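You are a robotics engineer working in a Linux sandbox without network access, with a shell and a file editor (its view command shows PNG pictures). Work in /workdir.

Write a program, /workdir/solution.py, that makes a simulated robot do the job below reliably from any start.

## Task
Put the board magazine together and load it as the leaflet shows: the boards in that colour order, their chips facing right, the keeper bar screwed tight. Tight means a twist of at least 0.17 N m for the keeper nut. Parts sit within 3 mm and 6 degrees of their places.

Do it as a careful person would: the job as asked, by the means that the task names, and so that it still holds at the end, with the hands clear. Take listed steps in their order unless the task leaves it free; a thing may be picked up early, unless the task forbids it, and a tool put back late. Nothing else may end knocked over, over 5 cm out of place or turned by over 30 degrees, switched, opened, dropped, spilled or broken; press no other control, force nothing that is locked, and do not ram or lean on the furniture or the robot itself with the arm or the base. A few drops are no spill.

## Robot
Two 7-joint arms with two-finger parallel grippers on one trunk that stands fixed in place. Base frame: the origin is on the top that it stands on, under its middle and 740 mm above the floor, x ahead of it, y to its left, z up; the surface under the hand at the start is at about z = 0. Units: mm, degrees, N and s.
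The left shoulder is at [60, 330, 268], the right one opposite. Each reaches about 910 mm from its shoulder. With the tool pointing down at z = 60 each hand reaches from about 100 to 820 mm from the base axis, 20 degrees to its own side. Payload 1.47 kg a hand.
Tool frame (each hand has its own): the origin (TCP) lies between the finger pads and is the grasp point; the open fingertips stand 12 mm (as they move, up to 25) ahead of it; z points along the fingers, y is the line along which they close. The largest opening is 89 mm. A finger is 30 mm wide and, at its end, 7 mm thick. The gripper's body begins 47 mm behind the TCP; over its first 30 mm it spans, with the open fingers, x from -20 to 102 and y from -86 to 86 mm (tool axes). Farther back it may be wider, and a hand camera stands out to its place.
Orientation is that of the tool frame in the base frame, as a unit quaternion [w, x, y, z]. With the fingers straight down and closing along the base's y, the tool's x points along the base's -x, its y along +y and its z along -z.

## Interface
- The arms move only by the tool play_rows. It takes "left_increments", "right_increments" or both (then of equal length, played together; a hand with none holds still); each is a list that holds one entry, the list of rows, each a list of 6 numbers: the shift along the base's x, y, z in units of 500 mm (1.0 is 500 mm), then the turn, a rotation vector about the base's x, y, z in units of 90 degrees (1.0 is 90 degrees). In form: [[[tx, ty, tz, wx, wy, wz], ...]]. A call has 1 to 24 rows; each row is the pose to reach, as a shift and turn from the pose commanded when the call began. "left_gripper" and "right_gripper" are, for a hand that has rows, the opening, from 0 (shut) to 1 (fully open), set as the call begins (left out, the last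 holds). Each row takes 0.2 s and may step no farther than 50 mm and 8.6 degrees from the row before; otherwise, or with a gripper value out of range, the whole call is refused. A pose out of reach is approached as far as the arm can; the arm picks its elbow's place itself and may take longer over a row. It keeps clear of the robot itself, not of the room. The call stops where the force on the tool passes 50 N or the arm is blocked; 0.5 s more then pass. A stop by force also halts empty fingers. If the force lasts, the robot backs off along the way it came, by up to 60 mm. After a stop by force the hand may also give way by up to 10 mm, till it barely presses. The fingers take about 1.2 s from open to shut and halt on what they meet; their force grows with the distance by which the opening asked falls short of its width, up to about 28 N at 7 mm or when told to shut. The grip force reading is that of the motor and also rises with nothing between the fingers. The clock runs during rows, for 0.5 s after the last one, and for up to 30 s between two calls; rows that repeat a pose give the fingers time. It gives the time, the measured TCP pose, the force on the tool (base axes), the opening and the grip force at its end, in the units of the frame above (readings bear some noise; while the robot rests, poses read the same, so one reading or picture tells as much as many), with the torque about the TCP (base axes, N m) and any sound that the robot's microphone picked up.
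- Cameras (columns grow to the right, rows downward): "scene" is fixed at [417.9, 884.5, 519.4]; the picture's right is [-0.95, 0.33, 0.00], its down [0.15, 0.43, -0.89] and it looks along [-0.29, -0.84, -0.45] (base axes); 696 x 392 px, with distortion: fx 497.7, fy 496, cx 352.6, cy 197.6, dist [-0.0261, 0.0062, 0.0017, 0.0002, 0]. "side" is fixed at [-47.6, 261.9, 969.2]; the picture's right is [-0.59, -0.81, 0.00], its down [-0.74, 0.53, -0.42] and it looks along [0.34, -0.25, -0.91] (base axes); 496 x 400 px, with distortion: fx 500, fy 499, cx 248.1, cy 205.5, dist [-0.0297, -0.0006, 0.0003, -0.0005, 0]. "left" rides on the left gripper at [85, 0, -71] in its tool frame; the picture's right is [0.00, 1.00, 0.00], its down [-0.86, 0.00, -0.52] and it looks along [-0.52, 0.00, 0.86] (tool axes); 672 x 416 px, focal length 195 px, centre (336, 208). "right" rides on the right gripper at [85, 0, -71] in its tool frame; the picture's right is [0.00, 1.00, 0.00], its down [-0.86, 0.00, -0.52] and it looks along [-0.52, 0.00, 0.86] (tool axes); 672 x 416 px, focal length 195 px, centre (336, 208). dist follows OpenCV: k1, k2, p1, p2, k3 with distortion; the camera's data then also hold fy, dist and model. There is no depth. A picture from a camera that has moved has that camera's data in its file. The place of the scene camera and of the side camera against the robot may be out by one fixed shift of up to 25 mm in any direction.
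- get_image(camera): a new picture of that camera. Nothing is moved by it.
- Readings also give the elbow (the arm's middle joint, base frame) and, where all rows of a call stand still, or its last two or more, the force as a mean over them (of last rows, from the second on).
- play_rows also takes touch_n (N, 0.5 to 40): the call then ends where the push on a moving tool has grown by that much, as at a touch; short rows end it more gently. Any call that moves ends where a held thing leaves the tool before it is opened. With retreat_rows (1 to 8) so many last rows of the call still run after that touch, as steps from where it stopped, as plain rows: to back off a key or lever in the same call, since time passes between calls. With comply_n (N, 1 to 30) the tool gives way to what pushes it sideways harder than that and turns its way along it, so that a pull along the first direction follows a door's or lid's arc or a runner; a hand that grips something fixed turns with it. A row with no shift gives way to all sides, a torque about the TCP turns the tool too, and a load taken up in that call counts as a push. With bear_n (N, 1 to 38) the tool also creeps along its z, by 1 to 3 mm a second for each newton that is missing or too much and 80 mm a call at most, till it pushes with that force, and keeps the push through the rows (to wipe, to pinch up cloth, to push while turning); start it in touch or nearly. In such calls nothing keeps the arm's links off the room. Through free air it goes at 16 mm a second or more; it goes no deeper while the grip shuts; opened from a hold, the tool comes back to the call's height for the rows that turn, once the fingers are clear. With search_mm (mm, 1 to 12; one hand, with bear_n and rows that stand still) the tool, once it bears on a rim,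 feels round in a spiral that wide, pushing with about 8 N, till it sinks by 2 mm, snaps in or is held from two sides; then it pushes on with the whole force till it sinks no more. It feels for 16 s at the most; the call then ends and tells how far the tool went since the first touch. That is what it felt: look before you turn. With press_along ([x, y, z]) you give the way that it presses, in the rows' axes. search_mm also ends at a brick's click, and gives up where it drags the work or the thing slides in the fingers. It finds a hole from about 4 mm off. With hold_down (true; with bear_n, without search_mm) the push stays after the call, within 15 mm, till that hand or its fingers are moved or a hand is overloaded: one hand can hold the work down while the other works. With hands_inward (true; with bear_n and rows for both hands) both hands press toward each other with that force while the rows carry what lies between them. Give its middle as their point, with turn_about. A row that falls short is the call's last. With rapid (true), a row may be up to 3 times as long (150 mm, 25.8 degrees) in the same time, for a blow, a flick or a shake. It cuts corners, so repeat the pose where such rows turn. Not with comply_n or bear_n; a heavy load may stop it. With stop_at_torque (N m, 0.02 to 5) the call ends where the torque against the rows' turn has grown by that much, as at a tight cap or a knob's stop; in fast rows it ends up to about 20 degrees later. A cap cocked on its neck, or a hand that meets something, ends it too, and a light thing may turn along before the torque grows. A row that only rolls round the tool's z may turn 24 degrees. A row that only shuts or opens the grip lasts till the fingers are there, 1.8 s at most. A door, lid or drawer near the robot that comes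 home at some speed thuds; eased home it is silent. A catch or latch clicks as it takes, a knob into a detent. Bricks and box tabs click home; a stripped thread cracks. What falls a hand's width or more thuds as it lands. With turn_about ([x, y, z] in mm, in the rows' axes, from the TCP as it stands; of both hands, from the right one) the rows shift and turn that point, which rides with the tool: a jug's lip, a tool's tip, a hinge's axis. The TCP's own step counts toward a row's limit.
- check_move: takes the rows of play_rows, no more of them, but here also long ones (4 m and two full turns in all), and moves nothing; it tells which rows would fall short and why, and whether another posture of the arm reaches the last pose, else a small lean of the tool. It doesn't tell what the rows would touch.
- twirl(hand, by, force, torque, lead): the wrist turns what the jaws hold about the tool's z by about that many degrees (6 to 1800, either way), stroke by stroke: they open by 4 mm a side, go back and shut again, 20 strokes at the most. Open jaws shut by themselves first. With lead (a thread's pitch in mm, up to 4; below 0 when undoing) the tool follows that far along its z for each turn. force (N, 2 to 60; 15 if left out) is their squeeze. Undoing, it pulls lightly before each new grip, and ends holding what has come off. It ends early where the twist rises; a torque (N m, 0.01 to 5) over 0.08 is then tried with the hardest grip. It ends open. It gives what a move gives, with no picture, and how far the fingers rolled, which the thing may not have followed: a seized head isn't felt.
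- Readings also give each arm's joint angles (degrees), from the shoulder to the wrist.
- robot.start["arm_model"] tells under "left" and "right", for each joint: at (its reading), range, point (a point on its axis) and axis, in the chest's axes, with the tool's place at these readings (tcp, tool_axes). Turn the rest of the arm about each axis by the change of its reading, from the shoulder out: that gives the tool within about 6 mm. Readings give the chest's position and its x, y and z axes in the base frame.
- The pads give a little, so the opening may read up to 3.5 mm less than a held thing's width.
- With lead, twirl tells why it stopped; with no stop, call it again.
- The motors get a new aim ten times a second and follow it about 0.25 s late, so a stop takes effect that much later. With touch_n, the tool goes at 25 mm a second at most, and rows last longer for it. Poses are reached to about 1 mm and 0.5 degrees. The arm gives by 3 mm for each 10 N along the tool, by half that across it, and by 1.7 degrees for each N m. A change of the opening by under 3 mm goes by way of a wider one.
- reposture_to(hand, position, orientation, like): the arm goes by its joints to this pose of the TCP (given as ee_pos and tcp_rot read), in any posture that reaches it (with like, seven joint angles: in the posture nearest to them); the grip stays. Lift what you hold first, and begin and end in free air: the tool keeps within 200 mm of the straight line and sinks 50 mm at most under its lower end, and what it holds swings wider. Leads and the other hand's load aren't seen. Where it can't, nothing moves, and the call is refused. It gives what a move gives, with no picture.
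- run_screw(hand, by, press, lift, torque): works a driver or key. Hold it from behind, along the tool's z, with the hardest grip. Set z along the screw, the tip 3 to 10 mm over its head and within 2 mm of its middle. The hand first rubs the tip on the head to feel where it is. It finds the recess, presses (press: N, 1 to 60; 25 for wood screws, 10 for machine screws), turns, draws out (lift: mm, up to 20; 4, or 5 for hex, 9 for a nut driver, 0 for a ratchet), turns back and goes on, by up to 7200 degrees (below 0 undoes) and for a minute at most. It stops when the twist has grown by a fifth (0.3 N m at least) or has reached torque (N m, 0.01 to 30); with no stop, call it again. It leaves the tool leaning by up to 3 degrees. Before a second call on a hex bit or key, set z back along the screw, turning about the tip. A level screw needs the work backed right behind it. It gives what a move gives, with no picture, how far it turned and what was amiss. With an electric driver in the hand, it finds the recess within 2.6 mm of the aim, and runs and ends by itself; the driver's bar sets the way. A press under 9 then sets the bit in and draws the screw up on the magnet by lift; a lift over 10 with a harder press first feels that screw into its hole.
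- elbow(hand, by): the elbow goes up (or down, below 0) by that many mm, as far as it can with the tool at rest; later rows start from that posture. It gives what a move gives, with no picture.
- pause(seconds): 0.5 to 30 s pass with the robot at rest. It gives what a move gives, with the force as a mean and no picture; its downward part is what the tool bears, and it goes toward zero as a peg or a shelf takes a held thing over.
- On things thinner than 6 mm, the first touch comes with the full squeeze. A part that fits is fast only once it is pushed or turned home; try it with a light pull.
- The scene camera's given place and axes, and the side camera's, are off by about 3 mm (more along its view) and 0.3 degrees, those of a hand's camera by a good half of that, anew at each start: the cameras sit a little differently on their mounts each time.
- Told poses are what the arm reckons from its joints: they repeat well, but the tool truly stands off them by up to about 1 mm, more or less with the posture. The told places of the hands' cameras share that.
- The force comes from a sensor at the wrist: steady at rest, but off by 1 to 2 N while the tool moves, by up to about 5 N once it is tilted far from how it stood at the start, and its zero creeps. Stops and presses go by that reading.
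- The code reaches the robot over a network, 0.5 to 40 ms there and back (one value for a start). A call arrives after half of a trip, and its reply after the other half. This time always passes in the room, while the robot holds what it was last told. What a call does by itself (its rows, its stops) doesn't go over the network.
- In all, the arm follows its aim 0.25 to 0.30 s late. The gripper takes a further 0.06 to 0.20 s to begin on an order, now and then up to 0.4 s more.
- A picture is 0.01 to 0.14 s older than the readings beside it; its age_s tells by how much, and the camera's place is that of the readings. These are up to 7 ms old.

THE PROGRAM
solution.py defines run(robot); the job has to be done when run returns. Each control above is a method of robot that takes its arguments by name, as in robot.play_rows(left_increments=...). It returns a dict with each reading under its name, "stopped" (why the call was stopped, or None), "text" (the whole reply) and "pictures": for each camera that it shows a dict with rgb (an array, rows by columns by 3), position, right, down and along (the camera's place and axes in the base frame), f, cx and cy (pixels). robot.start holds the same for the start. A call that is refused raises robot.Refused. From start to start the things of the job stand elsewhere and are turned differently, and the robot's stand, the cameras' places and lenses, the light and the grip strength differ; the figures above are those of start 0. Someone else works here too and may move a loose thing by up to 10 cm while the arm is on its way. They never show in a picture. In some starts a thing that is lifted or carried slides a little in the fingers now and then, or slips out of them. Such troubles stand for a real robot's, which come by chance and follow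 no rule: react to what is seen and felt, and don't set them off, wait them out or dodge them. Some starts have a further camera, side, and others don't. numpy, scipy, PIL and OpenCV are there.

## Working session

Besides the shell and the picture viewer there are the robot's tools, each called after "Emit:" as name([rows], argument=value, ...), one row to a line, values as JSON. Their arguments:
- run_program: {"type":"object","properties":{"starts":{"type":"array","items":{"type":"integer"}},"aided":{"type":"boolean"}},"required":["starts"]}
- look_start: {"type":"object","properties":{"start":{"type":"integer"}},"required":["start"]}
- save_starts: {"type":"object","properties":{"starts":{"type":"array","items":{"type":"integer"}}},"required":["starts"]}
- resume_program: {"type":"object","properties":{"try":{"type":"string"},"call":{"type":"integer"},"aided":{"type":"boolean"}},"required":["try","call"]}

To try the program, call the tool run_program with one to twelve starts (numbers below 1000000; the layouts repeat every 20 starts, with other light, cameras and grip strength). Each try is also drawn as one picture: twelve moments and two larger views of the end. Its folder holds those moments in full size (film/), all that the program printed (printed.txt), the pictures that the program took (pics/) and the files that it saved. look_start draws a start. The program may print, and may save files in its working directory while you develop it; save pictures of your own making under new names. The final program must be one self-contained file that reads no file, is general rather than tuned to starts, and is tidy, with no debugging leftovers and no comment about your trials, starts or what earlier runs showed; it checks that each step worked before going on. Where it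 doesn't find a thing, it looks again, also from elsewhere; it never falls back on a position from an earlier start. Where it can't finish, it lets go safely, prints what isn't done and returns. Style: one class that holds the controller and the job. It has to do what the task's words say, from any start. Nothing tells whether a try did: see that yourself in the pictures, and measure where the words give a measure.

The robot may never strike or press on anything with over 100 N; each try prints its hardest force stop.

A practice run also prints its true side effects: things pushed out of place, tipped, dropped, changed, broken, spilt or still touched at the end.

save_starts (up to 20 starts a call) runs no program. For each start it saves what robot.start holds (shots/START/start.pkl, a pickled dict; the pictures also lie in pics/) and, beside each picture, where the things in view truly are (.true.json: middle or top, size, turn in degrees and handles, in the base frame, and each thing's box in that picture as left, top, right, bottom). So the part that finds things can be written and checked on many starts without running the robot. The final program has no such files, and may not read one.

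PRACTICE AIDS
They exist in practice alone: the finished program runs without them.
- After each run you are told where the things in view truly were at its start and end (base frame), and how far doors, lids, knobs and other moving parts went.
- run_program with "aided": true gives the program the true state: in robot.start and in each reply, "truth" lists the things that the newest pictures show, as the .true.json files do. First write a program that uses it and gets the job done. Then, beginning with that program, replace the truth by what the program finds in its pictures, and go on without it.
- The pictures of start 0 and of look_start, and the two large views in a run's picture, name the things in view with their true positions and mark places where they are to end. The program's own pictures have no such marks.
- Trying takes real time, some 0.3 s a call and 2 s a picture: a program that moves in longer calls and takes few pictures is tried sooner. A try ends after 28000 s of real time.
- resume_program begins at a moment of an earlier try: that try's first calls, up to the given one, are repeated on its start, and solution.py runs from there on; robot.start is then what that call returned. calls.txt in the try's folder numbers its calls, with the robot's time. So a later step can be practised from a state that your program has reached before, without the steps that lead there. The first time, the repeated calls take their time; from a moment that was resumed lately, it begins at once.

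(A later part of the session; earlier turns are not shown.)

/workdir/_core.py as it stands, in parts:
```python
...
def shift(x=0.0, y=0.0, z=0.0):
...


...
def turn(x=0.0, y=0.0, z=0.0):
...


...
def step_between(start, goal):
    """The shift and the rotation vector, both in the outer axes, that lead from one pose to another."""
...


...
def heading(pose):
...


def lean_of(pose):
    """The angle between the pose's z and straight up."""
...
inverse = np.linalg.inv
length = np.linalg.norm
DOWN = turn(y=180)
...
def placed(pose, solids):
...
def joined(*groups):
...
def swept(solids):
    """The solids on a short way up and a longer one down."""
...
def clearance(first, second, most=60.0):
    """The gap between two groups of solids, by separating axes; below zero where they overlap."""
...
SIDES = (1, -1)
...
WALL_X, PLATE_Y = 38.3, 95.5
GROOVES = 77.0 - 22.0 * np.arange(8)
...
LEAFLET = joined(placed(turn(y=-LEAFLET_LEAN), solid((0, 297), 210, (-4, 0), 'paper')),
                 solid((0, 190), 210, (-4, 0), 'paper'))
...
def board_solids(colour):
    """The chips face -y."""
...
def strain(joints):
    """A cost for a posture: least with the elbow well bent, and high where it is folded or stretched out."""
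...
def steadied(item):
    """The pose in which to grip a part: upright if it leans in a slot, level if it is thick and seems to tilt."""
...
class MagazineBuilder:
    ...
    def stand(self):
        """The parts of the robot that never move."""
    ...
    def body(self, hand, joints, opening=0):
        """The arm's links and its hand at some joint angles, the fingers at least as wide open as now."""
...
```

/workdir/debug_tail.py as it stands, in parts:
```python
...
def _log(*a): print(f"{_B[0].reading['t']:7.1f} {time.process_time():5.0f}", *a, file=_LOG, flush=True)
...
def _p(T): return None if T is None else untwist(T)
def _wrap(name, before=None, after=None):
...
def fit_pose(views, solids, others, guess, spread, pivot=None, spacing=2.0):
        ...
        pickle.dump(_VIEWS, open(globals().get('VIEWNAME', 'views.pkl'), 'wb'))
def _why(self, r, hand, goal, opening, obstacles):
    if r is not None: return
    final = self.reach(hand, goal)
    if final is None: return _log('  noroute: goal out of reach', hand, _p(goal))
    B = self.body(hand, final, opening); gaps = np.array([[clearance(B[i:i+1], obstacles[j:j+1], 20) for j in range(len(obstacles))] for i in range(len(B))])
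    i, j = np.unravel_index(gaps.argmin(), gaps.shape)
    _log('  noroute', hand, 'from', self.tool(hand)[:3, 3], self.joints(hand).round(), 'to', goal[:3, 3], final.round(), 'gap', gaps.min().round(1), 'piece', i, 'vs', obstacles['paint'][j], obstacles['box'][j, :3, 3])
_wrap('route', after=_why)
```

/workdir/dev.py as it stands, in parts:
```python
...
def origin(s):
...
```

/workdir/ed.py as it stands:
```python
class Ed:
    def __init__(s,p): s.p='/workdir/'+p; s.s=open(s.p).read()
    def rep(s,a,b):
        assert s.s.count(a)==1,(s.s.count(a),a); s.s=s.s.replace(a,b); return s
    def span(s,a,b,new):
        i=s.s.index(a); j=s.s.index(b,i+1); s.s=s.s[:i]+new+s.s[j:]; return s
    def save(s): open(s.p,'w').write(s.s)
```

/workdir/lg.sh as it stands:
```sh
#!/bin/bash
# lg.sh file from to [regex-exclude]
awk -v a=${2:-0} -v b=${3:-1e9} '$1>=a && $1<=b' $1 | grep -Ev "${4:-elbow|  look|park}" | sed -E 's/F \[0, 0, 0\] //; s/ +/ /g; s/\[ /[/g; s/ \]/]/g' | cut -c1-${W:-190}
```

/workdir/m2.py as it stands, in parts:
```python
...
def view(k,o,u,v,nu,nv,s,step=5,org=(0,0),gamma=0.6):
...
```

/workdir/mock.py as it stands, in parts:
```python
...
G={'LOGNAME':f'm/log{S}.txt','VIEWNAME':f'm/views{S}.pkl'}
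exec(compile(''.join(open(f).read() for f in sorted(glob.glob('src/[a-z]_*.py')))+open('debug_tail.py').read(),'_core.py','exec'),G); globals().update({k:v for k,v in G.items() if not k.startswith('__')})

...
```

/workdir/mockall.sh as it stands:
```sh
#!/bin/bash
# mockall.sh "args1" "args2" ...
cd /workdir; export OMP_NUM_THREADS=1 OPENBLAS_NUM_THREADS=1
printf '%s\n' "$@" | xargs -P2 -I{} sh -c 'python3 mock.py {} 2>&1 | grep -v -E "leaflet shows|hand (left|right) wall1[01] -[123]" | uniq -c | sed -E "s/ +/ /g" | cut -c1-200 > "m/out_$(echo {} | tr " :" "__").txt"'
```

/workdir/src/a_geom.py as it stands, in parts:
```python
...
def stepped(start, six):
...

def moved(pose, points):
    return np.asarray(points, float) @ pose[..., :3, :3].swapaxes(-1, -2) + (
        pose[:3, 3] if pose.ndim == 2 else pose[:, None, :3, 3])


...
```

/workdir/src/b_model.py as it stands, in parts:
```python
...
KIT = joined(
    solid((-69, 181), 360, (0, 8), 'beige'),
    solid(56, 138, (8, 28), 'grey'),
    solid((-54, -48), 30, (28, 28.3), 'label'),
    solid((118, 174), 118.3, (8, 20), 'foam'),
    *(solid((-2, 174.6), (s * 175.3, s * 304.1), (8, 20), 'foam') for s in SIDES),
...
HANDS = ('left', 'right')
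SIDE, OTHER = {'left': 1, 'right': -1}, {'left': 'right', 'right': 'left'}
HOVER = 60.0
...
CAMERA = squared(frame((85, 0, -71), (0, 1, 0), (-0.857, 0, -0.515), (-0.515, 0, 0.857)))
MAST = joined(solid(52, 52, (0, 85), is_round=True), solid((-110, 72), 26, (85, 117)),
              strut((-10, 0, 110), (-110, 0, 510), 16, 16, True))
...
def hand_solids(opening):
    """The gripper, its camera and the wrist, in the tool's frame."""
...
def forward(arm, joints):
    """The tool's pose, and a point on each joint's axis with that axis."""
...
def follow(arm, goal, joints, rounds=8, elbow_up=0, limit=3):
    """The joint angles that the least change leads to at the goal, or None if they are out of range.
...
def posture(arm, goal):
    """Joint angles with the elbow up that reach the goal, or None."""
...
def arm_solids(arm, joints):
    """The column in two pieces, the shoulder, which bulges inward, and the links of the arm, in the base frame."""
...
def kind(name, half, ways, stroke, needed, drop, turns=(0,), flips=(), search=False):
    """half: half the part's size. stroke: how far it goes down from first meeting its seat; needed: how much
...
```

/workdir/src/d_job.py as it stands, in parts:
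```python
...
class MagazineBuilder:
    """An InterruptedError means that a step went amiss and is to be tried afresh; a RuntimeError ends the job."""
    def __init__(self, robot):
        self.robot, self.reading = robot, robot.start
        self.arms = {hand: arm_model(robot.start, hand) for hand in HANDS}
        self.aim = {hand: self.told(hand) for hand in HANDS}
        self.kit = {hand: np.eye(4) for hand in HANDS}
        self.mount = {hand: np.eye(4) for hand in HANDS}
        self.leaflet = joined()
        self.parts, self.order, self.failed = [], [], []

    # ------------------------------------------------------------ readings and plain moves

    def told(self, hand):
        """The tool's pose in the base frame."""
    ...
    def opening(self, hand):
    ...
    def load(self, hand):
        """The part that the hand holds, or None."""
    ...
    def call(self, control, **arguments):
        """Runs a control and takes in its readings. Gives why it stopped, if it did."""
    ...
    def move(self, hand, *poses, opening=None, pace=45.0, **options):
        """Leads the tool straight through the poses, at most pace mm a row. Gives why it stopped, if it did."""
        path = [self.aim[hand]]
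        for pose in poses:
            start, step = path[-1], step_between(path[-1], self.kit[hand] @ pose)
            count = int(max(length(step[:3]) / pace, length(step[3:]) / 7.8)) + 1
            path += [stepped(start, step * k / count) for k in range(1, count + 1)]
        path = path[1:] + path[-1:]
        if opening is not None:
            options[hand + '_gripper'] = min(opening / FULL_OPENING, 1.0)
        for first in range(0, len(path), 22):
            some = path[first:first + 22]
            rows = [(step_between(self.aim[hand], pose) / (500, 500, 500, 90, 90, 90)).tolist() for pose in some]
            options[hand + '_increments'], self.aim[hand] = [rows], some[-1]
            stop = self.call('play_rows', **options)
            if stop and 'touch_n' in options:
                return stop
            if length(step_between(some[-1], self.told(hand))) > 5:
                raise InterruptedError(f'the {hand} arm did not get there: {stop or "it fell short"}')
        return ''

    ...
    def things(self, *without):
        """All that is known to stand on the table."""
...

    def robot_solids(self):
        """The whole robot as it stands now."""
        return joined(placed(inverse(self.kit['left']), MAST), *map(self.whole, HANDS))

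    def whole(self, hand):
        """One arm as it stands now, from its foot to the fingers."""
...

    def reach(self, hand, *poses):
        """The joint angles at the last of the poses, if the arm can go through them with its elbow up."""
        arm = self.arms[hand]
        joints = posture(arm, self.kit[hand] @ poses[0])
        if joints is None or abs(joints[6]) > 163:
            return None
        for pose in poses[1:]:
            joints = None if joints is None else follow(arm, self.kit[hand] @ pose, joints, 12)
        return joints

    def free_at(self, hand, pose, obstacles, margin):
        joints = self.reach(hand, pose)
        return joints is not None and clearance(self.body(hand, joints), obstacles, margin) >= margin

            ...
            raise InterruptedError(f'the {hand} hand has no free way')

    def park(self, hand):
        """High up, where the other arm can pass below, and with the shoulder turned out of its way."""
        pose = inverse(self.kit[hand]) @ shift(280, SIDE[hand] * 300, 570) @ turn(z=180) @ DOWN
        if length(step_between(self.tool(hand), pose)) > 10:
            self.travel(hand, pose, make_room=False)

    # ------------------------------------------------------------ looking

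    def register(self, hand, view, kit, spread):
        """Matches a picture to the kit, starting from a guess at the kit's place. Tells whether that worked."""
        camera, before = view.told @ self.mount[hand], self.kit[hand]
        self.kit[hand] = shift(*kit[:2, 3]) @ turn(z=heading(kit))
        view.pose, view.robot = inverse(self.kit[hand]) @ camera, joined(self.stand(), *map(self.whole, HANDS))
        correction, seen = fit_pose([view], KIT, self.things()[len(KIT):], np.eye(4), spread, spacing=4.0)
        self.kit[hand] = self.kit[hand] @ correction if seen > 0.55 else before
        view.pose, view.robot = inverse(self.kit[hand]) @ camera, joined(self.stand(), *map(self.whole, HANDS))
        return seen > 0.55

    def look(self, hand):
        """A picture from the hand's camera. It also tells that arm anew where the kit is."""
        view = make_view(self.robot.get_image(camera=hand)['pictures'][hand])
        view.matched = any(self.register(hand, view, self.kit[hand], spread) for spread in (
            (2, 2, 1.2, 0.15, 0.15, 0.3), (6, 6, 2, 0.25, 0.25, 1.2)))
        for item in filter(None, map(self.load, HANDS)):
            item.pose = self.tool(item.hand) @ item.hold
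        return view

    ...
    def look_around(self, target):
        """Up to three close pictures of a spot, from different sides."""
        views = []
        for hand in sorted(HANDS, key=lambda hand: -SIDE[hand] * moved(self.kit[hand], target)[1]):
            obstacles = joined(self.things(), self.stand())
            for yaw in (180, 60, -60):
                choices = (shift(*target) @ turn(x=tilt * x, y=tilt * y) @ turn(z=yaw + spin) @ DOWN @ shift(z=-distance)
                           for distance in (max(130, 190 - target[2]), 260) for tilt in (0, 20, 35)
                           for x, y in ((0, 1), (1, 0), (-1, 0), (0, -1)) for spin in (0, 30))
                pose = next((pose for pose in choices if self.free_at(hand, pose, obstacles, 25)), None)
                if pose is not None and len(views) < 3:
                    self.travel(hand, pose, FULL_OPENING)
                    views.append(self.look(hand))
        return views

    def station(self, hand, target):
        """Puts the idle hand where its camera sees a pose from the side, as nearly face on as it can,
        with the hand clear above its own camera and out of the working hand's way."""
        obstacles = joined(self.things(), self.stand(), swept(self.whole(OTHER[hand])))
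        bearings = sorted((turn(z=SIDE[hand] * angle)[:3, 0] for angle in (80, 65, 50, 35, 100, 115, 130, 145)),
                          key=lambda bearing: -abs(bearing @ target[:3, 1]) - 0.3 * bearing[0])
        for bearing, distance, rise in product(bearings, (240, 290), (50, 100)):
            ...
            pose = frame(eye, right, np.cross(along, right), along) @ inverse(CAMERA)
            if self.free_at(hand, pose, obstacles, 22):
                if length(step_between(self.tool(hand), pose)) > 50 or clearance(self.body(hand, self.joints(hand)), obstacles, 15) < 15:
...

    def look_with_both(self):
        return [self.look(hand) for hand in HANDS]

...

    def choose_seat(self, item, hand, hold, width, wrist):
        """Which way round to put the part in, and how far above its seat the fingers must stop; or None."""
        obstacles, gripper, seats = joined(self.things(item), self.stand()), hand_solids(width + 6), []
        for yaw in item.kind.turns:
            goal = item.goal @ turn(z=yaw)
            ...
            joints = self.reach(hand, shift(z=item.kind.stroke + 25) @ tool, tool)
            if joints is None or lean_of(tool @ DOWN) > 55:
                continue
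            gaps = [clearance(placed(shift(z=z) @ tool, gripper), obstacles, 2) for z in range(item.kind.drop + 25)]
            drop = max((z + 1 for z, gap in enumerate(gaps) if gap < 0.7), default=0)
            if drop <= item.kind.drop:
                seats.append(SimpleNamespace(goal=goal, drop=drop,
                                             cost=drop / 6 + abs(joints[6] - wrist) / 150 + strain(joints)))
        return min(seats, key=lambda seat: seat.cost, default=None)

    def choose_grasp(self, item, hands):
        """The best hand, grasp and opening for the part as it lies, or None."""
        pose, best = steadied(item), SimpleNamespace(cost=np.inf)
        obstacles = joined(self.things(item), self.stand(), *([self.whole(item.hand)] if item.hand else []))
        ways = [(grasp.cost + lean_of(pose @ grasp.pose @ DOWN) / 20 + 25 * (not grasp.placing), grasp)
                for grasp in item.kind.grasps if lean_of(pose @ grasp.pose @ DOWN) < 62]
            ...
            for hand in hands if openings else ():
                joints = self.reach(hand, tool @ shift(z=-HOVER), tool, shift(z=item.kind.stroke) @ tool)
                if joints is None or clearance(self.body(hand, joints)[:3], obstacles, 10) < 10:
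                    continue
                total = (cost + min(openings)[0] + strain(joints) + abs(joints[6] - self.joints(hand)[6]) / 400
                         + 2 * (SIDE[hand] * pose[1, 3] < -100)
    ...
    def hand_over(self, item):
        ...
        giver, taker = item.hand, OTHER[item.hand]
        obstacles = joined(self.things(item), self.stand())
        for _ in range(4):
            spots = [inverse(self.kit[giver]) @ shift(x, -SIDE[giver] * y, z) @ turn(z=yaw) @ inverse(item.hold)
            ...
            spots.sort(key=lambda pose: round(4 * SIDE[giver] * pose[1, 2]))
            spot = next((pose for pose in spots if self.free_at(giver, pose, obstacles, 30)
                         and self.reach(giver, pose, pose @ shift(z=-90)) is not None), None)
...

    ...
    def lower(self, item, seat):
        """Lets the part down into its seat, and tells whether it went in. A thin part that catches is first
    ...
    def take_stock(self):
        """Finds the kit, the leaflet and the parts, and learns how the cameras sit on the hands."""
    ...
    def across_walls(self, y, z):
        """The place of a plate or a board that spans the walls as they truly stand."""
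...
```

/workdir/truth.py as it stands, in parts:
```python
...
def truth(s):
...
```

```bash
cd /workdir; python3 - <<'E'
from ed import Ed
e=Ed('src/b_model.py')
e.rep("MAST = joined(","PARKED = {hand: shift(270, SIDE[hand] * 270, 570) @ turn(z=180) @ DOWN for hand in HANDS}\nMAST = joined(")
e.save()
e=Ed('src/d_job.py')
e.rep("""        self.parts, self.order, self.failed = [], [], []
""","""        self.parts, self.order, self.failed = [], [], []
        self.caution = 0.0
""")
e.rep("""                raise InterruptedError(f'the {hand} arm did not get there""","""                self.caution += 4
                raise InterruptedError(f'the {hand} arm did not get there""")
e.span("    def robot_solids(self):","    def reach(self",'''    def body(self, hand, joints=None):
        """One arm from its foot to the fingers, as it stands now or at some joint angles."""
        arm = self.arms[hand]
        tool = self.told(hand) if joints is None else forward(arm, joints)[0]
        links = arm_solids(arm, self.joints(hand) if joints is None else joints)
        return placed(inverse(self.kit[hand]), joined(links, placed(tool, hand_solids(self.opening(hand)))))

    def surroundings(self, hand, *without, parked=False):
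        """What a hand has to keep off: the things, and the rest of the robot as it stands or once it has made room."""
        other = OTHER[hand]
        joints = posture(self.arms[other], PARKED[other]) if parked and not self.load(other) else None
        return SimpleNamespace(things=self.things(self.load(hand), *without),
                               robot=joined(placed(inverse(self.kit[hand]), MAST), self.body(other, joints)))

    def room(self, hand, joints, around, most, opening=0):
        """The gap that the arm keeps at some joint angles, up to the most that matters. The gap of what it carries
        counts by half; that to the robot threefold, as the robot keeps clear of itself anyway."""
        arm, item, kit = self.arms[hand], self.load(hand), inverse(self.kit[hand])
        links, tool = placed(kit, arm_solids(arm, joints)), kit @ forward(arm, joints)[0]
        gripper = placed(tool, hand_solids(max(opening, self.opening(hand))))
        moving, far = joined(links[2:], gripper), most / 3 + self.caution
        own = min(clearance(moving, around.robot, far), clearance(gripper, links[:3], far))
        gap = min(clearance(moving, around.things, most), 3 * (own - self.caution))
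        if item:
            others = joined(around.things, around.robot, links[:3])
            gap = min(gap, clearance(placed(tool @ item.hold, item.solids), others, 2 * most) / 2)
        return gap

''')
e.span("    def free_at(self","    # ------------------------------------------------------------ looking",'''    def free_at(self, hand, pose, around, margin):
        joints = self.reach(hand, pose)
        return joints is not None and self.room(hand, joints, around, margin + 1) >= margin

    # ------------------------------------------------------------ longer ways

    def route(self, hand, goal, opening):
        """The poses of a way to the goal: up, across with evenly turning joints, and down. Where no height
        will do, the way across is bent more and more. None if there is no way."""
        arm, kit, start, around = self.arms[hand], self.kit[hand], self.tool(hand), self.surroundings(hand)

        def passes(poses, joints, margin):
            """The joint angles at the end of the poses, if the arm keeps the margin all along."""
            for pose in poses:
                joints = follow(arm, kit @ pose, joints, 12)
                if joints is None or self.room(hand, joints, around, 13, opening) < margin:
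                    return None
            return joints

        def upward(pose, height):
            rise = max(height - pose[2, 3], 0)
            return [shift(z=z) @ pose for z in np.linspace(0, rise, int(rise / 20) + 2)]

        now, final = follow(arm, kit @ start, self.joints(hand), limit=0), self.reach(hand, goal)
        if now is None or final is None:
            return None
        levels, leaving = [], min(1, self.room(hand, now, around, 2, opening) - 3)
        for height in np.arange(min(start[2, 3], goal[2, 3]), 600, 25):
            up, down = upward(start, height), upward(goal, height)
            begin, end = passes(up, now, leaving), passes(down, final, 0)
            if begin is None or end is None:
                break
            levels.append((begin, end, length(up[-1][:3, 3] - down[-1][:3, 3]), down[::-1]))
        random = np.random.default_rng(len(self.failed))
        for bend, (begin, end, distance, down) in product((0, 8, 8, 15, 15, 15, 25, 25, 25), levels):
            bow = random.normal(size=7) * bend
            count = int(max((np.abs(end - begin) + 3 * np.abs(bow)).max() / 6.5, distance / 36)) + 1
            across = [inverse(kit) @ forward(arm, begin + share * (end - begin) + np.sin(np.pi * share) * bow)[0]
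                      for share in np.linspace(0, 1, 2 * count + 1)]
            arrival = passes(across, begin, 12) if passes(across[-1:], end, 12) is not None else None
            if arrival is not None and passes(down, arrival, 0) is not None:
                return across[::2]
        return None

    def raise_elbow(self, hand):
        """Undoes the sideways drift that long ways give the elbow, if there is room for that."""
        now, best = self.joints(hand), posture(self.arms[hand], self.told(hand))
        if best is None or not 18 < np.abs(best - now).max() < 120:
            return
        around = self.surroundings(hand)
        if all(self.room(hand, joints, around, 21) > 20 for joints in np.linspace(now, best, 7)):
            self.call('reposture_to', hand=hand, position=list(self.reading[hand + '_ee_pos']),
                      orientation=list(self.reading[hand + '_tcp_rot']), like=best.tolist())

    def travel(self, hand, goal, opening=None, make_room=True):
        """Goes to a pose round all that is in the way. The other hand makes room if it is idle and
        stands in the way there or a little lower."""
        other, joints = OTHER[hand], self.reach(hand, goal)
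        make_room = make_room and not self.load(other)
        if make_room and joints is not None and (
                self.caution or clearance(swept(self.body(hand, joints)[3:]), self.body(other), 15) < 15):
            self.park(other)
        self.raise_elbow(hand)
        way = self.route(hand, goal, opening or 0)
        if way:
            self.move(hand, *way, goal, opening=opening)
            self.raise_elbow(hand)
        elif make_room:
            self.park(other)
            self.travel(hand, goal, opening, False)
        else:
            raise InterruptedError(f'the {hand} hand has no free way')

    def park(self, hand):
        """High up, where the other arm can pass below, and with the shoulder turned out of its way."""
        pose = inverse(self.kit[hand]) @ PARKED[hand]
        if length(step_between(self.tool(hand), pose)) > 10:
            self.travel(hand, pose, make_room=False)

''')
e.span("    def register(self","    def look(self",'''    def register(self, hand, view, kit, spread):
        """Matches a picture to the kit, starting from a guess at the kit's place. Tells whether that worked."""
        def assume(pose):
            self.kit[hand], view.pose = pose, inverse(pose) @ view.told @ self.mount[hand]
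            view.robot = joined(placed(inverse(pose), MAST), *map(self.body, HANDS))

        before = self.kit[hand]
        assume(shift(*kit[:2, 3]) @ turn(z=heading(kit)))
        correction, seen = fit_pose([view], KIT, self.things()[len(KIT):], np.eye(4), spread, spacing=4.0)
        assume(self.kit[hand] @ correction if seen > 0.55 else before)
        return seen > 0.55

''')
e.rep("""            obstacles = joined(self.things(), self.stand())
            for yaw in (180, 60, -60):""","""            around = self.surroundings(hand, parked=True)
            for yaw in (180, 60, -60):""")
e.rep("self.free_at(hand, pose, obstacles, 25)), None)","self.free_at(hand, pose, around, 25)), None)")
e.rep("""        obstacles = joined(self.things(), self.stand(), swept(self.whole(OTHER[hand])))
""","""        around = self.surroundings(hand)
        around.robot = joined(around.robot, swept(self.body(OTHER[hand])[4:]))
""")
e.span("            if self.free_at(hand, pose, obstacles, 22):","    def look_with_both",'''            if self.free_at(hand, pose, around, 22):
                near = length(step_between(self.tool(hand), pose)) < 50
                if not near or self.room(hand, self.joints(hand), around, 16) < 15:
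                    self.travel(hand, pose, 70, False)
                return
        self.park(hand)

''')
e.rep("""        obstacles, gripper, seats = joined(self.things(item), self.stand()), hand_solids(width + 6), []
""","""        around, gripper, seats = self.surroundings(hand, item, parked=True), hand_solids(width + 6), []
""")
e.rep("""            if joints is None or lean_of(tool @ DOWN) > 55:
                continue
            gaps = [clearance(placed(shift(z=z) @ tool, gripper), obstacles, 2) for z in range(item.kind.drop + 25)]
""","""            if joints is None or lean_of(tool @ DOWN) > 55 or not self.arm_is_free(hand, joints, around):
                continue
            gaps = [clearance(placed(shift(z=z) @ tool, gripper), around.things, 2) for z in range(item.kind.drop + 25)]
""")
e.rep("""    def choose_seat(self""","""    def arm_is_free(self, hand, joints, around):
        \"\"\"Whether the links keep off the things and the whole arm off the robot; the fingers may go anywhere.\"\"\"
        return (clearance(self.body(hand, joints)[3:6], around.things, 11) > 10
                and self.room(hand, joints, SimpleNamespace(things=joined(), robot=around.robot), 13) > 12)

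    def choose_seat(self""")
e.rep("""        obstacles = joined(self.things(item), self.stand(), *([self.whole(item.hand)] if item.hand else []))
""","""        obstacles = joined(self.things(item), *([self.body(item.hand)] if item.hand else []))
        around = {hand: self.surroundings(hand, item, parked=True) for hand in hands}
""")
e.rep("""                joints = self.reach(hand, tool @ shift(z=-HOVER), tool, shift(z=item.kind.stroke) @ tool)
                if joints is None or clearance(self.body(hand, joints)[:3], obstacles, 10) < 10:
                    continue
""","""                stops = tool @ shift(z=-HOVER), tool, shift(z=item.kind.stroke + 25) @ tool
                postures = [self.reach(hand, *stops[:count]) for count in (1, 2, 3)]
                if not all(joints is not None and self.arm_is_free(hand, joints, around[hand]) for joints in postures):
                    continue
                joints = postures[1]
""")
e.rep("""        obstacles = joined(self.things(item), self.stand())
        for _ in range(4):""","""        around = self.surroundings(giver, parked=True)
        for _ in range(4):""")
e.rep("self.free_at(giver, pose, obstacles, 30)","self.free_at(giver, pose, around, 30)")
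e.rep("""        self.failed = []
        for _ in range(16):""","""        self.failed, self.caution = [], 0.0
        for _ in range(16):""")
e.save()
e=Ed('debug_tail.py')
e.span("def _why(","_wrap('route'",'''def _why(self, r, hand, goal, opening):
    if r is not None: return
    final = self.reach(hand, goal)
    if final is None: return _log('  noroute: goal out of reach', hand, _p(goal))
    A = self.surroundings(hand); O = joined(A.things, A.robot); out = []
    for J in (self.joints(hand), final):
        B = self.body(hand, J)[2:]; gaps = np.array([[clearance(B[i:i+1], O[j:j+1], 20) for j in range(len(O))] for i in range(len(B))])
        i, j = np.unravel_index(gaps.argmin(), gaps.shape)
        out += [J.round(), 'room', round(self.room(hand, J, A, 30, opening), 1), 'piece', i, 'vs', O['paint'][j], O['box'][j, :3, 3], gaps.min().round(1), '|']
    _log('  noroute', hand, 'from', self.tool(hand)[:3, 3], 'to', goal[:3, 3], *out)
''')
e.save()
E
time ./mockall.sh 0 1 3 4 11 16; for i in 0 1 3 4 11 16; do echo == $i; cat m/out_$i.txt;  grep -E "noroute" m/log$i.txt | tail -1 | sed -E 's/ +/ /g'| cut -c1-300; done
```

```text
== 0
 1 MOCK 450 hand left fixed -1.1 [93.5 -0.5 40.4]
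 1 the magazine is built, loaded and screwed tight
 1 0 sim 957 real 138 pictures 124
== 1
 1 the left hand has no free way; trying again
 13 the right hand has no free way; trying again
 1 stopped, as the keeper nut could not be put in. Not done: the keeper nuts
 1 MOCK 581 hand right keeper nut13 -11.3 [-199.2 84.3 29.6]
 1 1 sim 593 real 119 pictures 108
 574.6 118 noroute right from [-198.7 84.4 55. ] to [ 1.5 118.1 193.5] [ 91. 21. 4. 128. 73. 11. 86.] room 11.4 piece 0 vs beige [56. 0. 4.] 20 | [ 69. 12. 1. 117. 34. 30. 118.] room 12.6 piece 0 vs beige [56. 0. 4.] 20 |
== 3
 1 MOCK 472 hand right fixed -1.3 [93.9 0.2 40.3]
 1 the magazine is built, loaded and screwed tight
 1 3 sim 1000 real 127 pictures 125
== 4
 1 MOCK 513 hand left keeper bar12 -1.0 [ 15.6 127.9 152.1]
 1 the magazine is built, loaded and screwed tight
 1 4 sim 966 real 136 pictures 124
== 11
 14 the left hand has no free way; trying again
 1 stopped, as the keeper nut could not be put in. Not done: the keeper nuts
 1 the left hand has no free way
 1 11 sim 542 real 96 pictures 105
 541.9 96 noroute left from [271. 259.3 54. ] to [270.8 258.8 69.6] [-16. 25. 6. 115. 14. 49. 52.] room 3.8 piece 17 vs paper [290.7 20.1 131.6] 3.8 | [-11. 23. 1. 114. 17. 51. 51.] room 0.4 piece 17 vs paper [290.7 20.1 131.6] 0.4 |
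== 16
 1 the magazine is built, loaded and screwed tight
 1 16 sim 983 real 112 pictures 126
real	6m28.005s
user	12m0.099s
sys	0m4.101s
```

```bash
cd /workdir; python3 - <<'E'
from ed import Ed
e=Ed('src/a_geom.py')
e.rep('''def moved(pose, points):''','''def path_through(poses, pace, degrees=7.8):
    """The first pose, and all on the straight way through the others in steps of at most pace mm."""
    path = list(poses[:1])
    for pose in poses[1:]:
        start, step = path[-1], step_between(path[-1], pose)
        count = int(max(length(step[:3]) / pace, length(step[3:]) / degrees)) + 1
        path += [stepped(start, step * k / count) for k in range(1, count + 1)]
    return path


def moved(pose, points):''')
e.rep("def path_through(poses, pace, degrees=7.8):","def path_through(poses, pace):").rep("length(step[3:]) / degrees","length(step[3:]) / 7.8")
e.save()
e=Ed('src/d_job.py')
e.span("        path = [self.aim[hand]]\n","        path = path[1:] + path[-1:]","        path = path_through([self.aim[hand], *(self.kit[hand] @ pose for pose in poses)], pace)\n")
e.span("    def route(self","    def raise_elbow",'''    def route(self, hand, goal, opening):
        """The poses of a way to the goal: up, across with evenly turning joints, and down, as low as can be. Where
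        no height will do, ways that first back off along the tool or bend are tried. None if there is no way."""
        arm, kit, start, around = self.arms[hand], self.kit[hand], self.tool(hand), self.surroundings(hand)

        def passes(poses, joints, margin):
            """The joint angles at the end of the poses, if the arm keeps the margin all along."""
            for pose in poses if joints is not None else ():
                joints = follow(arm, kit @ pose, joints, 12)
                if joints is None or self.room(hand, joints, around, 13, opening) < margin:
                    return None
            return joints

        def leg(pose, back, height):
            corner = pose @ shift(z=-back)
            return [pose, corner, shift(z=max(height - corner[2, 3], 0)) @ corner]

        now, final = follow(arm, kit @ start, self.joints(hand), limit=0), self.reach(hand, goal)
        if now is None or final is None:
            return None
        leaving, random = min(1, self.room(hand, now, around, 4, opening) - 3), np.random.default_rng(len(self.failed))
        for boldness, rise in product(range(10), range(0, 400, 25)):
            height, bow = min(start[2, 3], goal[2, 3]) + rise, random.normal(size=7) * 2.5 * boldness
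            up, down = (leg(pose, random.choice((0, 60, 130)) if boldness else 0, height) for pose in (start, goal))
            end = passes(down[-1:], final, 12)
            begin = None if end is None else passes(path_through(up, 20), now, leaving)
            if begin is None:
                continue
            turning, distance = np.abs(end - begin) + 3 * np.abs(bow), length((up[-1] - down[-1])[:3, 3])
            across = [inverse(kit) @ forward(arm, begin + share * (end - begin) + np.sin(np.pi * share) * bow)[0]
                      for share in np.linspace(0, 1, 2 * int(max(turning.max() / 6.5, distance / 36)) + 3)]
            if passes(path_through(down[::-1], 20), passes(across, begin, 12), 0) is not None:
                return [up[1], *across[::2], down[1]]
        return None

''')
e.span("    def arm_is_free","    def choose_seat",'''    def tightness(self, hand, joints, around):
        """A cost for a posture: how near the arm comes to the robot and, but for its fingers, to the things."""
        if joints is None:
            return np.inf
        robot = self.room(hand, joints, SimpleNamespace(things=joined(), robot=around.robot), 90) / 3
        body = self.body(hand, joints)
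        gap = min(robot, clearance(joined(body[3:6], body[-6:]), around.things, 30))
        return np.inf if gap < 4 else (30 - gap) ** 2 / 100

''')
e.rep("""            if joints is None or lean_of(tool @ DOWN) > 55 or not self.arm_is_free(hand, joints, around):
                continue
""","""            tight = self.tightness(hand, joints, around)
            if tight == np.inf or lean_of(tool @ DOWN) > 55:
                continue
""")
e.rep("""                seats.append(SimpleNamespace(goal=goal, drop=drop,
                                             cost=drop / 6 + abs(joints[6] - wrist) / 150 + strain(joints)))
""","""                cost = drop / 6 + abs(joints[6] - wrist) / 150 + strain(joints) + tight
                seats.append(SimpleNamespace(goal=goal, drop=drop, cost=cost))
""")
e.rep("""                if not all(joints is not None and self.arm_is_free(hand, joints, around[hand]) for joints in postures):
                    continue
                joints = postures[1]
                total = (cost + min(openings)[0]""","""                tight, joints = max(self.tightness(hand, joints, around[hand]) for joints in postures), postures[1]
                if tight == np.inf:
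                    continue
                total = (cost + tight + min(openings)[0]""")
e.save()
E
time ./mockall.sh 1 11 2 5 6 7; for i in 1 11 2 5 6 7; do echo == $i; cat m/out_$i.txt;  grep -E "noroute" m/log$i.txt | tail -1 | sed -E 's/ +/ /g'| cut -c1-300; done
```

```text
== 1
 1 MOCK 478 hand right fixed -1.1 [93.7 -0. 40.4]
 1 the magazine is built, loaded and screwed tight
 1 1 sim 1025 real 122 pictures 124
== 11
 1 the magazine is built, loaded and screwed tight
 1 11 sim 996 real 96 pictures 125
== 2
 1 the magazine is built, loaded and screwed tight
 1 2 sim 1024 real 104 pictures 124
== 5
 1 MOCK 473 hand left fixed -1.0 [93.4 0. 40.5]
 2 the left hand has no free way; trying again
 1 the magazine is built, loaded and screwed tight
 1 5 sim 1003 real 189 pictures 124
 768.0 161 noroute left from [ 22.4 252.1 198.7] to [-246.2 -196.6 92.1] [-16. -21. -15. 149. 30. 85. 40.] room 30 piece 0 vs beige [56. 0. 4.] 20 | [ 93. 9. -0. 130. -0. 41. 35.] room 30 piece 20 vs robot [-242.6 -334.8 268.4] 12.8 |
== 6
 1 MOCK 507 hand left fixed -1.1 [94.2 0.3 40.5]
 1 the magazine is built, loaded and screwed tight
 1 6 sim 1020 real 117 pictures 125
== 7
 1 stopped, as the end plate cannot be passed to the other hand. Not done: the end plates, the boards, the keeper bar, the keeper nuts
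 1 7 sim 194 real 36 pictures 30
real	5m48.340s
user	10m57.412s
sys	0m3.926s
```

```bash
cd /workdir; W=220 ./lg.sh m/log7.txt 100 200 "  look"; W=250 ./lg.sh m/log5.txt 740 800 "  look" | head -30
```

```text
 100.7 21 r play_ [161.1 -8.7 96.8] op 25.0 [48, 26, 7, 108, 7, 37, -41] 
 102.6 21 r play_ {'touch_n': 6} [160.6 -4.8 80.2] op 25.0 [48, 29, 7, 107, 7, 34, -41] 
 102.6 21 MOCK gripped wall [-2.5 1.5 35.7] 2
 103.3 21 r play_ [160.9 -5.1 80.7] op 7 [48, 29, 7, 107, 6, 34, -41] 
 110.8 21 l play_ [144. 73.8 164.] op 70.0 [-1, 0, 3, 130, 20, 80, 28] 
 110.8 22 fit <genexpr> 2 0.99 moved [0.5 -0.4 0.7 0.1 -0.1 0.1] at [38. 0.4 89.3 -0.1 -0.2 -90.]
 110.8 22 fit <genexpr> 2 0.99 moved [0.5 -0.4 0.7 0.1 -0.1 0.1] at [38. 0.5 89.3 -0.1 -0.2 -90.]
 111.9 23 fit <genexpr> 2 0.99 moved [-0.1 0.1 -0.2 0.1 0.1 -0.] at [37.6 -0.7 74.8 -0. -0. -89.9]
 111.9 24 fit <genexpr> 2 0.99 moved [-0.2 0.1 -0.2 0.1 0. -0.] at [37.6 -0.6 74.8 -0. -0. -89.9]
 112.8 24 lower drop 0 hold change [0.4 -0.3 -0. 0.1 -0.1 0.]
 115.7 24 r play_ {'touch_n': 5} [37.3 -5. 84.7] op 7 [57, 18, 9, 123, 4, 28, -28] 
 115.7 24 lowered True [0.2 -0.1 -1.5 0.1 -0.2 0.]
 115.7 24 MOCK released wall [38.4 -0.2 48.5 0.1 -0.2 -89.8]
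 116.4 24 r play_ [37.1 -5.3 84.4] op 13.0 [56, 18, 10, 123, 5, 28, -29] 
 118.1 25 fit inspect 2 0.99 moved [0.2 0.1 0.6 0.5 0.1 0.1] at [38.4 -0.2 50.1 0.5 -0.4 -89.9]
 118.1 25 HOME wall1 [0.1 -0.2 0.1] 0.5
 118.1 25 INSTALL plate2 goal [0. 95.3 64. 0. 0. -0.]
 118.1 26 take plate2 right cost 35.6 op 22 w 4 tip [15. 0. 6.] z [0. 1.7 -9.8] x [0. 9.8 1.7]
 118.1 26 park left
 126.1 26 r play_ [-36.3 225. 119.1] op 22.0 [75, 56, 8, 54, -6, 60, -9] 
 126.1 27 likeliest 1 1 [-36. 224.9 30. 0.5 0.4 89.8] lean 1 0.99 492
 128.5 27 r play_ {'touch_n': 6} [-36. 233.5 71.7] op 22.0 [75, 62, 8, 50, -6, 58, -9] 
 129.8 27 r play_ [-36.2 233.5 72.2] op 22.0 [75, 61, 8, 52, -6, 57, -9] 
 131.3 27 r play_ {'touch_n': 6} [-36.3 235.5 60.3] op 22.0 [75, 64, 8, 49, -6, 58, -9] 
 131.3 27 MOCK gripped end plate [-15.1 0. 27.2] 3
 132.0 27 r play_ [-35.9 235.7 60.6] op 4 [75, 64, 8, 50, -6, 57, -9] 
 133.3 27 HAND_OVER plate2
 146.0 29 l play_ [23.8 80.5 483.4] op 70.0 [36, -55, 2, 120, -13, 99, -52] 
 150.9 29 l play_ [7.4 -7.2 352.1] op 70.0 [76, -85, -4, 162, -37, 73, -118] 
 152.8 29 l play_ [-9.4 -35.2 324.8] op 70.0 [83, -90, -6, 170, -41, 69, -129] 
 152.8 30 likeliest 2 2 [96.3 -109.7 261.3 0.2 -0. 60.8] lean 0 1.0 102
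 154.7 32 likeliest 2 2 [96.3 -109.3 260.9 -0.2 -0.1 60.] lean 0 0.99 131
 156.6 33 likeliest 2 2 [96.4 -109.2 260.3 -0.1 -0.2 60.1] lean 0 1.0 131
 158.5 35 likeliest 2 2 [96.8 -110. 260.2 0.3 -0. 60.] lean 0 1.0 180
 158.5 35 !! hand_over the end plate cannot be passed to the other hand
 158.5 35 park left
 179.4 36 r play_ {'touch_n': 5} [-35.8 234.8 60.1] op 4 [70, 66, 19, 48, -18, 60, -4] 
 179.4 36 MOCK released end plate [-34.9 224.8 29.7 -0.2 0.2 89.7]
 180.1 36 r play_ [-36.3 235.1 60.] op 12.0 [70, 65, 19, 48, -18, 59, -4] 
 181.6 36 park right
 184.1 36 r repos [-36.6 224.5 119.2] op 12.0 [79, 56, 0, 54, 2, 61, -11] 
 194.4 36 r repos [38. -441.1 570.8] op 12.0 [16, -28, 0, 81, 0, 126, 16] 
 194.4 36 park left
 743.0 97 r play_ [-246.7 -196.8 190.3] op 88.8 [123, -63, -23, 165, -21, 77, -12] 
 747.5 97 r play_ [-245.6 -197. 190.1] op 88.8 [150, -79, -41, 162, -40, 92, -101] 
 750.0 97 r repos [-245.6 -197. 190.1] op 88.8 [96, -59, 0, 166, 0, 72, -144] 
 754.9 98 r play_ [-246.7 -196.7 190.6] op 88.8 [65, -64, 26, 165, 24, 78, -48] 
 755.8 98 r play_ [-245.4 -196.7 190.] op 88.8 [65, -64, 26, 165, 24, 78, -48] 
 758.3 98 r repos [-245.4 -196.7 190.] op 88.8 [96, -58, 0, 166, 0, 72, -24] 
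 758.3 100 likeliest 3 6 [-246.2 -196.6 11.2 -3.1 -3.3 31.9] lean 4 0.99 724
 758.3 100 locate gave None [-246.2 -196.6 11.2 -3.1 -3.3 31.9]
 758.3 114 take nut14 left cost 4.8 op 42 w 24 tip [0. 0. -7.] z [0.7 -0.4 -10.] x [5.3 -8.5 0.7]
 758.3 114 park right
 768.0 114 r repos [-14.1 -340.5 570.5] op 88.8 [16, -27, 0, 81, 0, 126, 16] 
 768.0 121 noroute left from [22.4 252.1 198.7] to [-246.2 -196.6 89.1] [-16. -21. -15. 149. 30. 85. 40.] room 30 piece 0 vs beige [56. 0. 4.] 20 | [93. 10. -0. 130. -0. 40. 35.] room 30 piece 17 vs robot [-242.6 -334.8 268.4] 14.9 |
 768.0 121 park right
 768.0 128 noroute left from [22.4 252.1 198.7] to [-246.2 -196.6 89.1] [-16. -21. -15. 149. 30. 85. 40.] room 30 piece 0 vs beige [56. 0. 4.] 20 | [93. 10. -0. 130. -0. 40. 35.] room 30 piece 17 vs robot [-242.6 -334.8 268.4] 14.9 |
 768.0 128 !! take the left hand has no free way
 768.0 147 take nut14 left cost 6.2 op 42 w 24 tip [0. 0. -4.] z [0.7 -0.4 -10.] x [5.3 -8.5 0.7]
 768.0 147 park right
 768.0 154 noroute left from [22.4 252.1 198.7] to [-246.2 -196.6 92.1] [-16. -21. -15. 149. 30. 85. 40.] room 30 piece 0 vs beige [56. 0. 4.] 20 | [93. 9. -0. 130. -0. 41. 35.] room 30 piece 20 vs robot [-242.6 -334.8 268.4] 12.8 |
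 768.0 154 park right
 768.0 161 noroute left from [22.4 252.1 198.7] to [-246.2 -196.6 92.1] [-16. -21. -15. 149. 30. 85. 40.] room 30 piece 0 vs beige [56. 0. 4.] 20 | [93. 9. -0. 130. -0. 41. 35.] room 30 piece 20 vs robot [-242.6 -334.8 268.4] 12.8 |
 768.0 161 !! take the left hand has no free way
 768.0 182 take nut14 right cost 7.4 op 42 w 24 tip [2. -7.5 0.6] z [2.6 -2.1 -9.4] x [6.8 -6.5 3.3]
 772.9 182 r play_ [-229. -155.1 134.1] op 42.0 [35, -56, 61, 156, 37, 74, 101] 
 774.4 182 r play_ [-255.8 -187.3 93.7] op 42.0 [44, -61, 67, 163, 45, 73, 109] 
 776.9 182 r repos [-255.8 -187.3 93.7] op 42.0 [106, -29, 0, 166, -9, 56, 155] 
 776.9 183 likeliest 1 1 [-245.8 -197.1 10.8 -3.1 -3.3 31.9] lean 4 1.0 500
 778.6 183 r play_ [-247.6 -194.9 52.7] op 42.0 [104, -22, 0, 170, -12, 45, 156] 
 780.5 183 r play_ {'touch_n': 6} [-245. -198. 35.6] op 42.0 [103, -18, -1, 172, -14, 40, 157] 
 780.5 183 MOCK gripped keeper nut [-7.8 0. 24.1] 15
 781.2 183 r play_ [-244.6 -197.6 35.2] op 24 [103, -18, -1, 172, -14, 40, 156] 
```

```bash
cd /workdir; cat > plan.py <<'E'
from dev import *
class R:
    class Refused(Exception): pass
def builder(S):
    r=R(); r.start=dict(start(S)); b=MagazineBuilder(r)
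    for h in HANDS: b.kit[h]=shift(*origin(S))
    try: b.overview=lambda h: (_ for _ in ()).throw(StopIteration); b.take_stock()
    except (StopIteration,RuntimeError): pass
    for bd in b.boards: bd.solids=board_solids('red')
    lf=[t for t in truth(S) if 'leaf' in t['name']]
    L=shift(*(lf[0]['centre'][:2]-origin(S)[:2]),4)@turn(z=lf[0]['yaw']+90)@shift(x=-96.5) if lf else shift(215,20,4)
    b.leaflet=placed(L,LEAFLET)
    return b
def show(b,it,hands=HANDS):
    out=''
    for h in hands:
        p=b.choose_grasp(it,[h])
        if p is None: out+=f' {h[0]}: none'.ljust(44); continue
        T=steadied(it)@p.grasp.pose; j=b.reach(h,T); s=b.choose_seat(it,h,inverse(p.grasp.pose),p.grasp.width,0)
        out+=f" {h[0]}: {p.cost:4.1f} op{p.opening:.0f} lean{lean_of(T@DOWN):.0f} J4 {j[3] if j is not None else 0:.0f} drop {s.drop if s else '-'} sc {s.cost if s else 0:.1f}".ljust(44)
    return out
if __name__=='__main__':
    seen=set()
    for S in range(20):
        o=tuple(origin(S).round()[:2])
        if o in seen: continue
        seen.add(o); b=builder(S); print('layout',S,o)
        for w in b.walls: print('  wall ',show(b,w)); w.pose=w.goal
        for p,s in zip(b.plates,SIDES): p.goal=b.across_walls(s*PLATE_Y,64); print('  plate',show(b,p)); p.pose=p.goal
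        for i,g in zip((6,2,7,3,4,0,5,1),(3,2,1,0,4,5,6,7)): p=b.boards[i]; p.goal=b.across_walls(GROOVES[g],72); (g in(0,7,3)) and print('  board',show(b,p)); p.pose=p.goal
        print('  bar  ',show(b,b.bar))
E
time python3 plan.py
```

```text
layout 0 (np.float64(234.0), np.float64(120.0))
  wall   l:  4.0 op17 lean0 J4 148 drop 0 sc 2.5     r:  3.0 op17 lean0 J4 110 drop 0 sc 1.4    
  wall   l:  2.9 op25 lean0 J4 143 drop 0 sc 2.2     r:  2.5 op25 lean12 J4 117 drop 0 sc 0.3   
  plate  l: none                                     r: 16.1 op22 lean0 J4 52 drop 0 sc 7.3     
  plate  l: 13.1 op22 lean0 J4 128 drop 0 sc 7.1     r: 12.9 op22 lean0 J4 172 drop 0 sc 6.9    
  board  l:  3.7 op25 lean0 J4 111 drop 0 sc 1.6     r:  1.5 op25 lean0 J4 165 drop 0 sc 0.9    
  board  l:  5.3 op25 lean0 J4 159 drop 10 sc 3.8    r: none                                    
  board  l:  3.9 op25 lean0 J4 161 drop 10 sc 2.5    r:  7.6 op25 lean10 J4 54 drop 12 sc 2.9   
  bar    l:  9.4 op33 lean15 J4 144 drop 5 sc 1.7    r:  9.4 op33 lean15 J4 106 drop 5 sc 1.4   
layout 2 (np.float64(234.0), np.float64(70.0))
  wall   l:  3.5 op17 lean0 J4 142 drop 0 sc 2.1     r:  2.9 op17 lean0 J4 120 drop 0 sc 1.5    
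  wall   l:  2.7 op25 lean0 J4 138 drop 0 sc 2.0     r:  2.3 op25 lean0 J4 116 drop 0 sc 1.5    
  plate  l: none                                     r: 14.1 op22 lean0 J4 87 drop 0 sc 7.0     
  plate  l: 13.2 op22 lean0 J4 117 drop 0 sc 6.9     r: 16.7 op22 lean20 J4 159 drop 15 sc 6.6  
  board  l:  3.8 op25 lean0 J4 99 drop 0 sc 1.4      r:  1.5 op25 lean0 J4 170 drop 0 sc 0.8    
  board  l:  4.2 op25 lean0 J4 161 drop 10 sc 2.7    r: 11.8 op25 lean20 J4 46 drop 13 sc 2.9   
  board  l:  3.8 op25 lean0 J4 160 drop 10 sc 2.4    r:  5.8 op25 lean0 J4 68 drop 10 sc 2.8    
  bar    l:  9.2 op33 lean15 J4 138 drop 5 sc 1.5    r:  9.0 op33 lean15 J4 116 drop 5 sc 1.2   
layout 3 (np.float64(234.0), np.float64(20.0))
  wall   l:  3.2 op17 lean0 J4 135 drop 0 sc 1.9     r:  3.0 op17 lean0 J4 129 drop 0 sc 1.7    
  wall   l:  2.4 op25 lean0 J4 131 drop 0 sc 1.8     r:  2.3 op25 lean0 J4 124 drop 0 sc 1.7    
  plate  l: none                                     r: 13.6 op22 lean0 J4 102 drop 0 sc 6.8    
  plate  l: 13.2 op22 lean0 J4 104 drop 0 sc 6.7     r: 17.1 op22 lean20 J4 167 drop 15 sc 6.8  
  board  l:  3.9 op25 lean0 J4 84 drop 0 sc 1.2      r:  2.9 op25 lean0 J4 173 drop 0 sc 1.0    
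  board  l:  4.0 op25 lean0 J4 161 drop 10 sc 2.6    r:  6.0 op25 lean0 J4 53 drop 10 sc 2.5    
  board  l:  3.1 op25 lean0 J4 157 drop 10 sc 2.5    r:  5.6 op25 lean0 J4 85 drop 10 sc 3.0    
  bar    l:  8.8 op33 lean15 J4 131 drop 5 sc 1.3    r:  8.8 op33 lean15 J4 125 drop 5 sc 1.2   
layout 5 (np.float64(284.0), np.float64(70.0))
  wall   l:  3.2 op17 lean0 J4 134 drop 0 sc 2.0     r:  3.0 op17 lean0 J4 112 drop 0 sc 1.5    
  wall   l:  2.4 op25 lean0 J4 129 drop 0 sc 1.9     r:  2.5 op25 lean12 J4 117 drop 0 sc 0.4   
  plate  l: none                                     r: 14.3 op22 lean0 J4 83 drop 0 sc 7.0     
  plate  l: 13.1 op22 lean0 J4 113 drop 0 sc 6.7     r: 13.2 op22 lean0 J4 173 drop 0 sc 6.9    
  board  l:  3.8 op25 lean0 J4 92 drop 0 sc 1.3      r:  1.4 op25 lean0 J4 162 drop 0 sc 0.9    
  board  l:  3.8 op25 lean0 J4 151 drop 10 sc 2.6    r: none                                    
  board  l:  3.4 op25 lean0 J4 151 drop 10 sc 2.2    r:  5.9 op25 lean0 J4 55 drop 10 sc 2.7    
  bar    l:  8.8 op33 lean15 J4 130 drop 5 sc 1.4    r:  9.3 op33 lean15 J4 108 drop 5 sc 1.4   
layout 6 (np.float64(284.0), np.float64(20.0))
  wall   l:  3.0 op17 lean0 J4 127 drop 0 sc 1.9     r:  3.0 op17 lean0 J4 121 drop 0 sc 1.7    
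  wall   l:  2.4 op25 lean0 J4 122 drop 0 sc 1.7     r:  2.4 op25 lean0 J4 116 drop 0 sc 1.6    
  plate  l: 35.4 op22 lean10 J4 177 drop - sc 0.0    r: 13.7 op22 lean0 J4 98 drop 0 sc 6.8     
  plate  l: 13.3 op22 lean0 J4 101 drop 0 sc 6.7     r: 16.9 op22 lean20 J4 162 drop 15 sc 6.6  
  board  l:  4.0 op25 lean0 J4 77 drop 0 sc 1.2      r:  1.9 op25 lean0 J4 165 drop 0 sc 0.5    
  board  l:  3.7 op25 lean0 J4 151 drop 10 sc 2.5    r:  7.6 op25 lean10 J4 53 drop 12 sc 2.7   
  board  l:  2.8 op25 lean0 J4 148 drop 10 sc 2.5    r:  5.7 op25 lean0 J4 76 drop 10 sc 2.9    
  bar    l:  8.8 op33 lean15 J4 123 drop 5 sc 1.2    r:  8.9 op33 lean15 J4 117 drop 5 sc 1.2   
layout 7 (np.float64(234.0), np.float64(170.0))
  wall   l:  4.3 op17 lean12 J4 147 drop 0 sc 1.8    r:  3.1 op17 lean12 J4 111 drop 0 sc 0.2   
  wall   l:  3.1 op25 lean0 J4 148 drop 0 sc 2.4     r:  2.8 op25 lean12 J4 107 drop 0 sc 0.4   
  plate  l: none                                     r: 35.9 op22 lean10 J4 49 drop - sc 0.0    
  plate  l: 13.4 op22 lean0 J4 138 drop 0 sc 7.2     r: 11.9 op22 lean0 J4 164 drop 0 sc 6.7    
  board  l:  4.1 op25 lean0 J4 122 drop 0 sc 2.2     r:  1.6 op25 lean0 J4 159 drop 0 sc 1.1    
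  board  l:  5.3 op25 lean10 J4 147 drop 12 sc 2.9   r: none                                    
  board  l:  4.1 op25 lean0 J4 160 drop 10 sc 2.6    r: 34.4 op89 lean60 J4 84 drop - sc 0.0    
  bar    l:  9.5 op33 lean15 J4 149 drop 5 sc 1.8    r:  9.9 op33 lean15 J4 95 drop 5 sc 1.6    
layout 11 (np.float64(284.0), np.float64(120.0))
  wall   l:  3.4 op17 lean0 J4 140 drop 0 sc 2.2     r:  3.1 op17 lean12 J4 114 drop 0 sc 0.3   
  wall   l:  2.5 op25 lean0 J4 135 drop 0 sc 2.1     r:  2.6 op25 lean12 J4 108 drop 0 sc 0.3   
  plate  l: none                                     r: 14.9 op22 lean0 J4 62 drop 0 sc 7.3     
  plate  l: 13.0 op22 lean0 J4 124 drop 0 sc 6.9     r: 12.0 op22 lean0 J4 166 drop 0 sc 6.7    
  board  l:  3.7 op25 lean0 J4 105 drop 0 sc 1.5     r:  1.5 op25 lean0 J4 157 drop 0 sc 1.1    
  board  l:  3.8 op25 lean0 J4 150 drop 10 sc 2.6    r: none                                    
  board  l:  3.6 op25 lean0 J4 151 drop 10 sc 2.4    r:  9.1 op25 lean20 J4 53 drop 13 sc 3.0   
  bar    l:  9.0 op33 lean15 J4 135 drop 5 sc 1.5    r:  9.7 op33 lean15 J4 98 drop 5 sc 1.5    
layout 16 (np.float64(284.0), np.float64(170.0))
  wall   l:  4.0 op17 lean12 J4 139 drop 0 sc 1.6    r:  3.3 op17 lean12 J4 104 drop 0 sc 0.3   
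  wall   l:  2.8 op25 lean0 J4 139 drop 0 sc 2.2     r:  3.0 op25 lean12 J4 98 drop 0 sc 0.5    
  plate  l: 18.2 op22 lean10 J4 176 drop 9 sc 7.2    r: none                                    
  plate  l: 13.2 op22 lean0 J4 134 drop 0 sc 7.0     r: 11.7 op22 lean0 J4 159 drop 0 sc 6.7    
  board  l:  3.7 op25 lean0 J4 116 drop 0 sc 1.7     r:  1.6 op25 lean0 J4 152 drop 0 sc 1.3    
  board  l:  3.9 op25 lean0 J4 148 drop 10 sc 2.6    r: none                                    
  board  l:  3.8 op25 lean0 J4 151 drop 10 sc 2.5    r: 34.5 op89 lean60 J4 77 drop - sc 0.0    
  bar    l:  9.2 op33 lean15 J4 140 drop 5 sc 1.7    r: 10.2 op33 lean15 J4 86 drop 5 sc 1.7    
real	0m50.741s
user	0m50.728s
sys	0m0.055s
```

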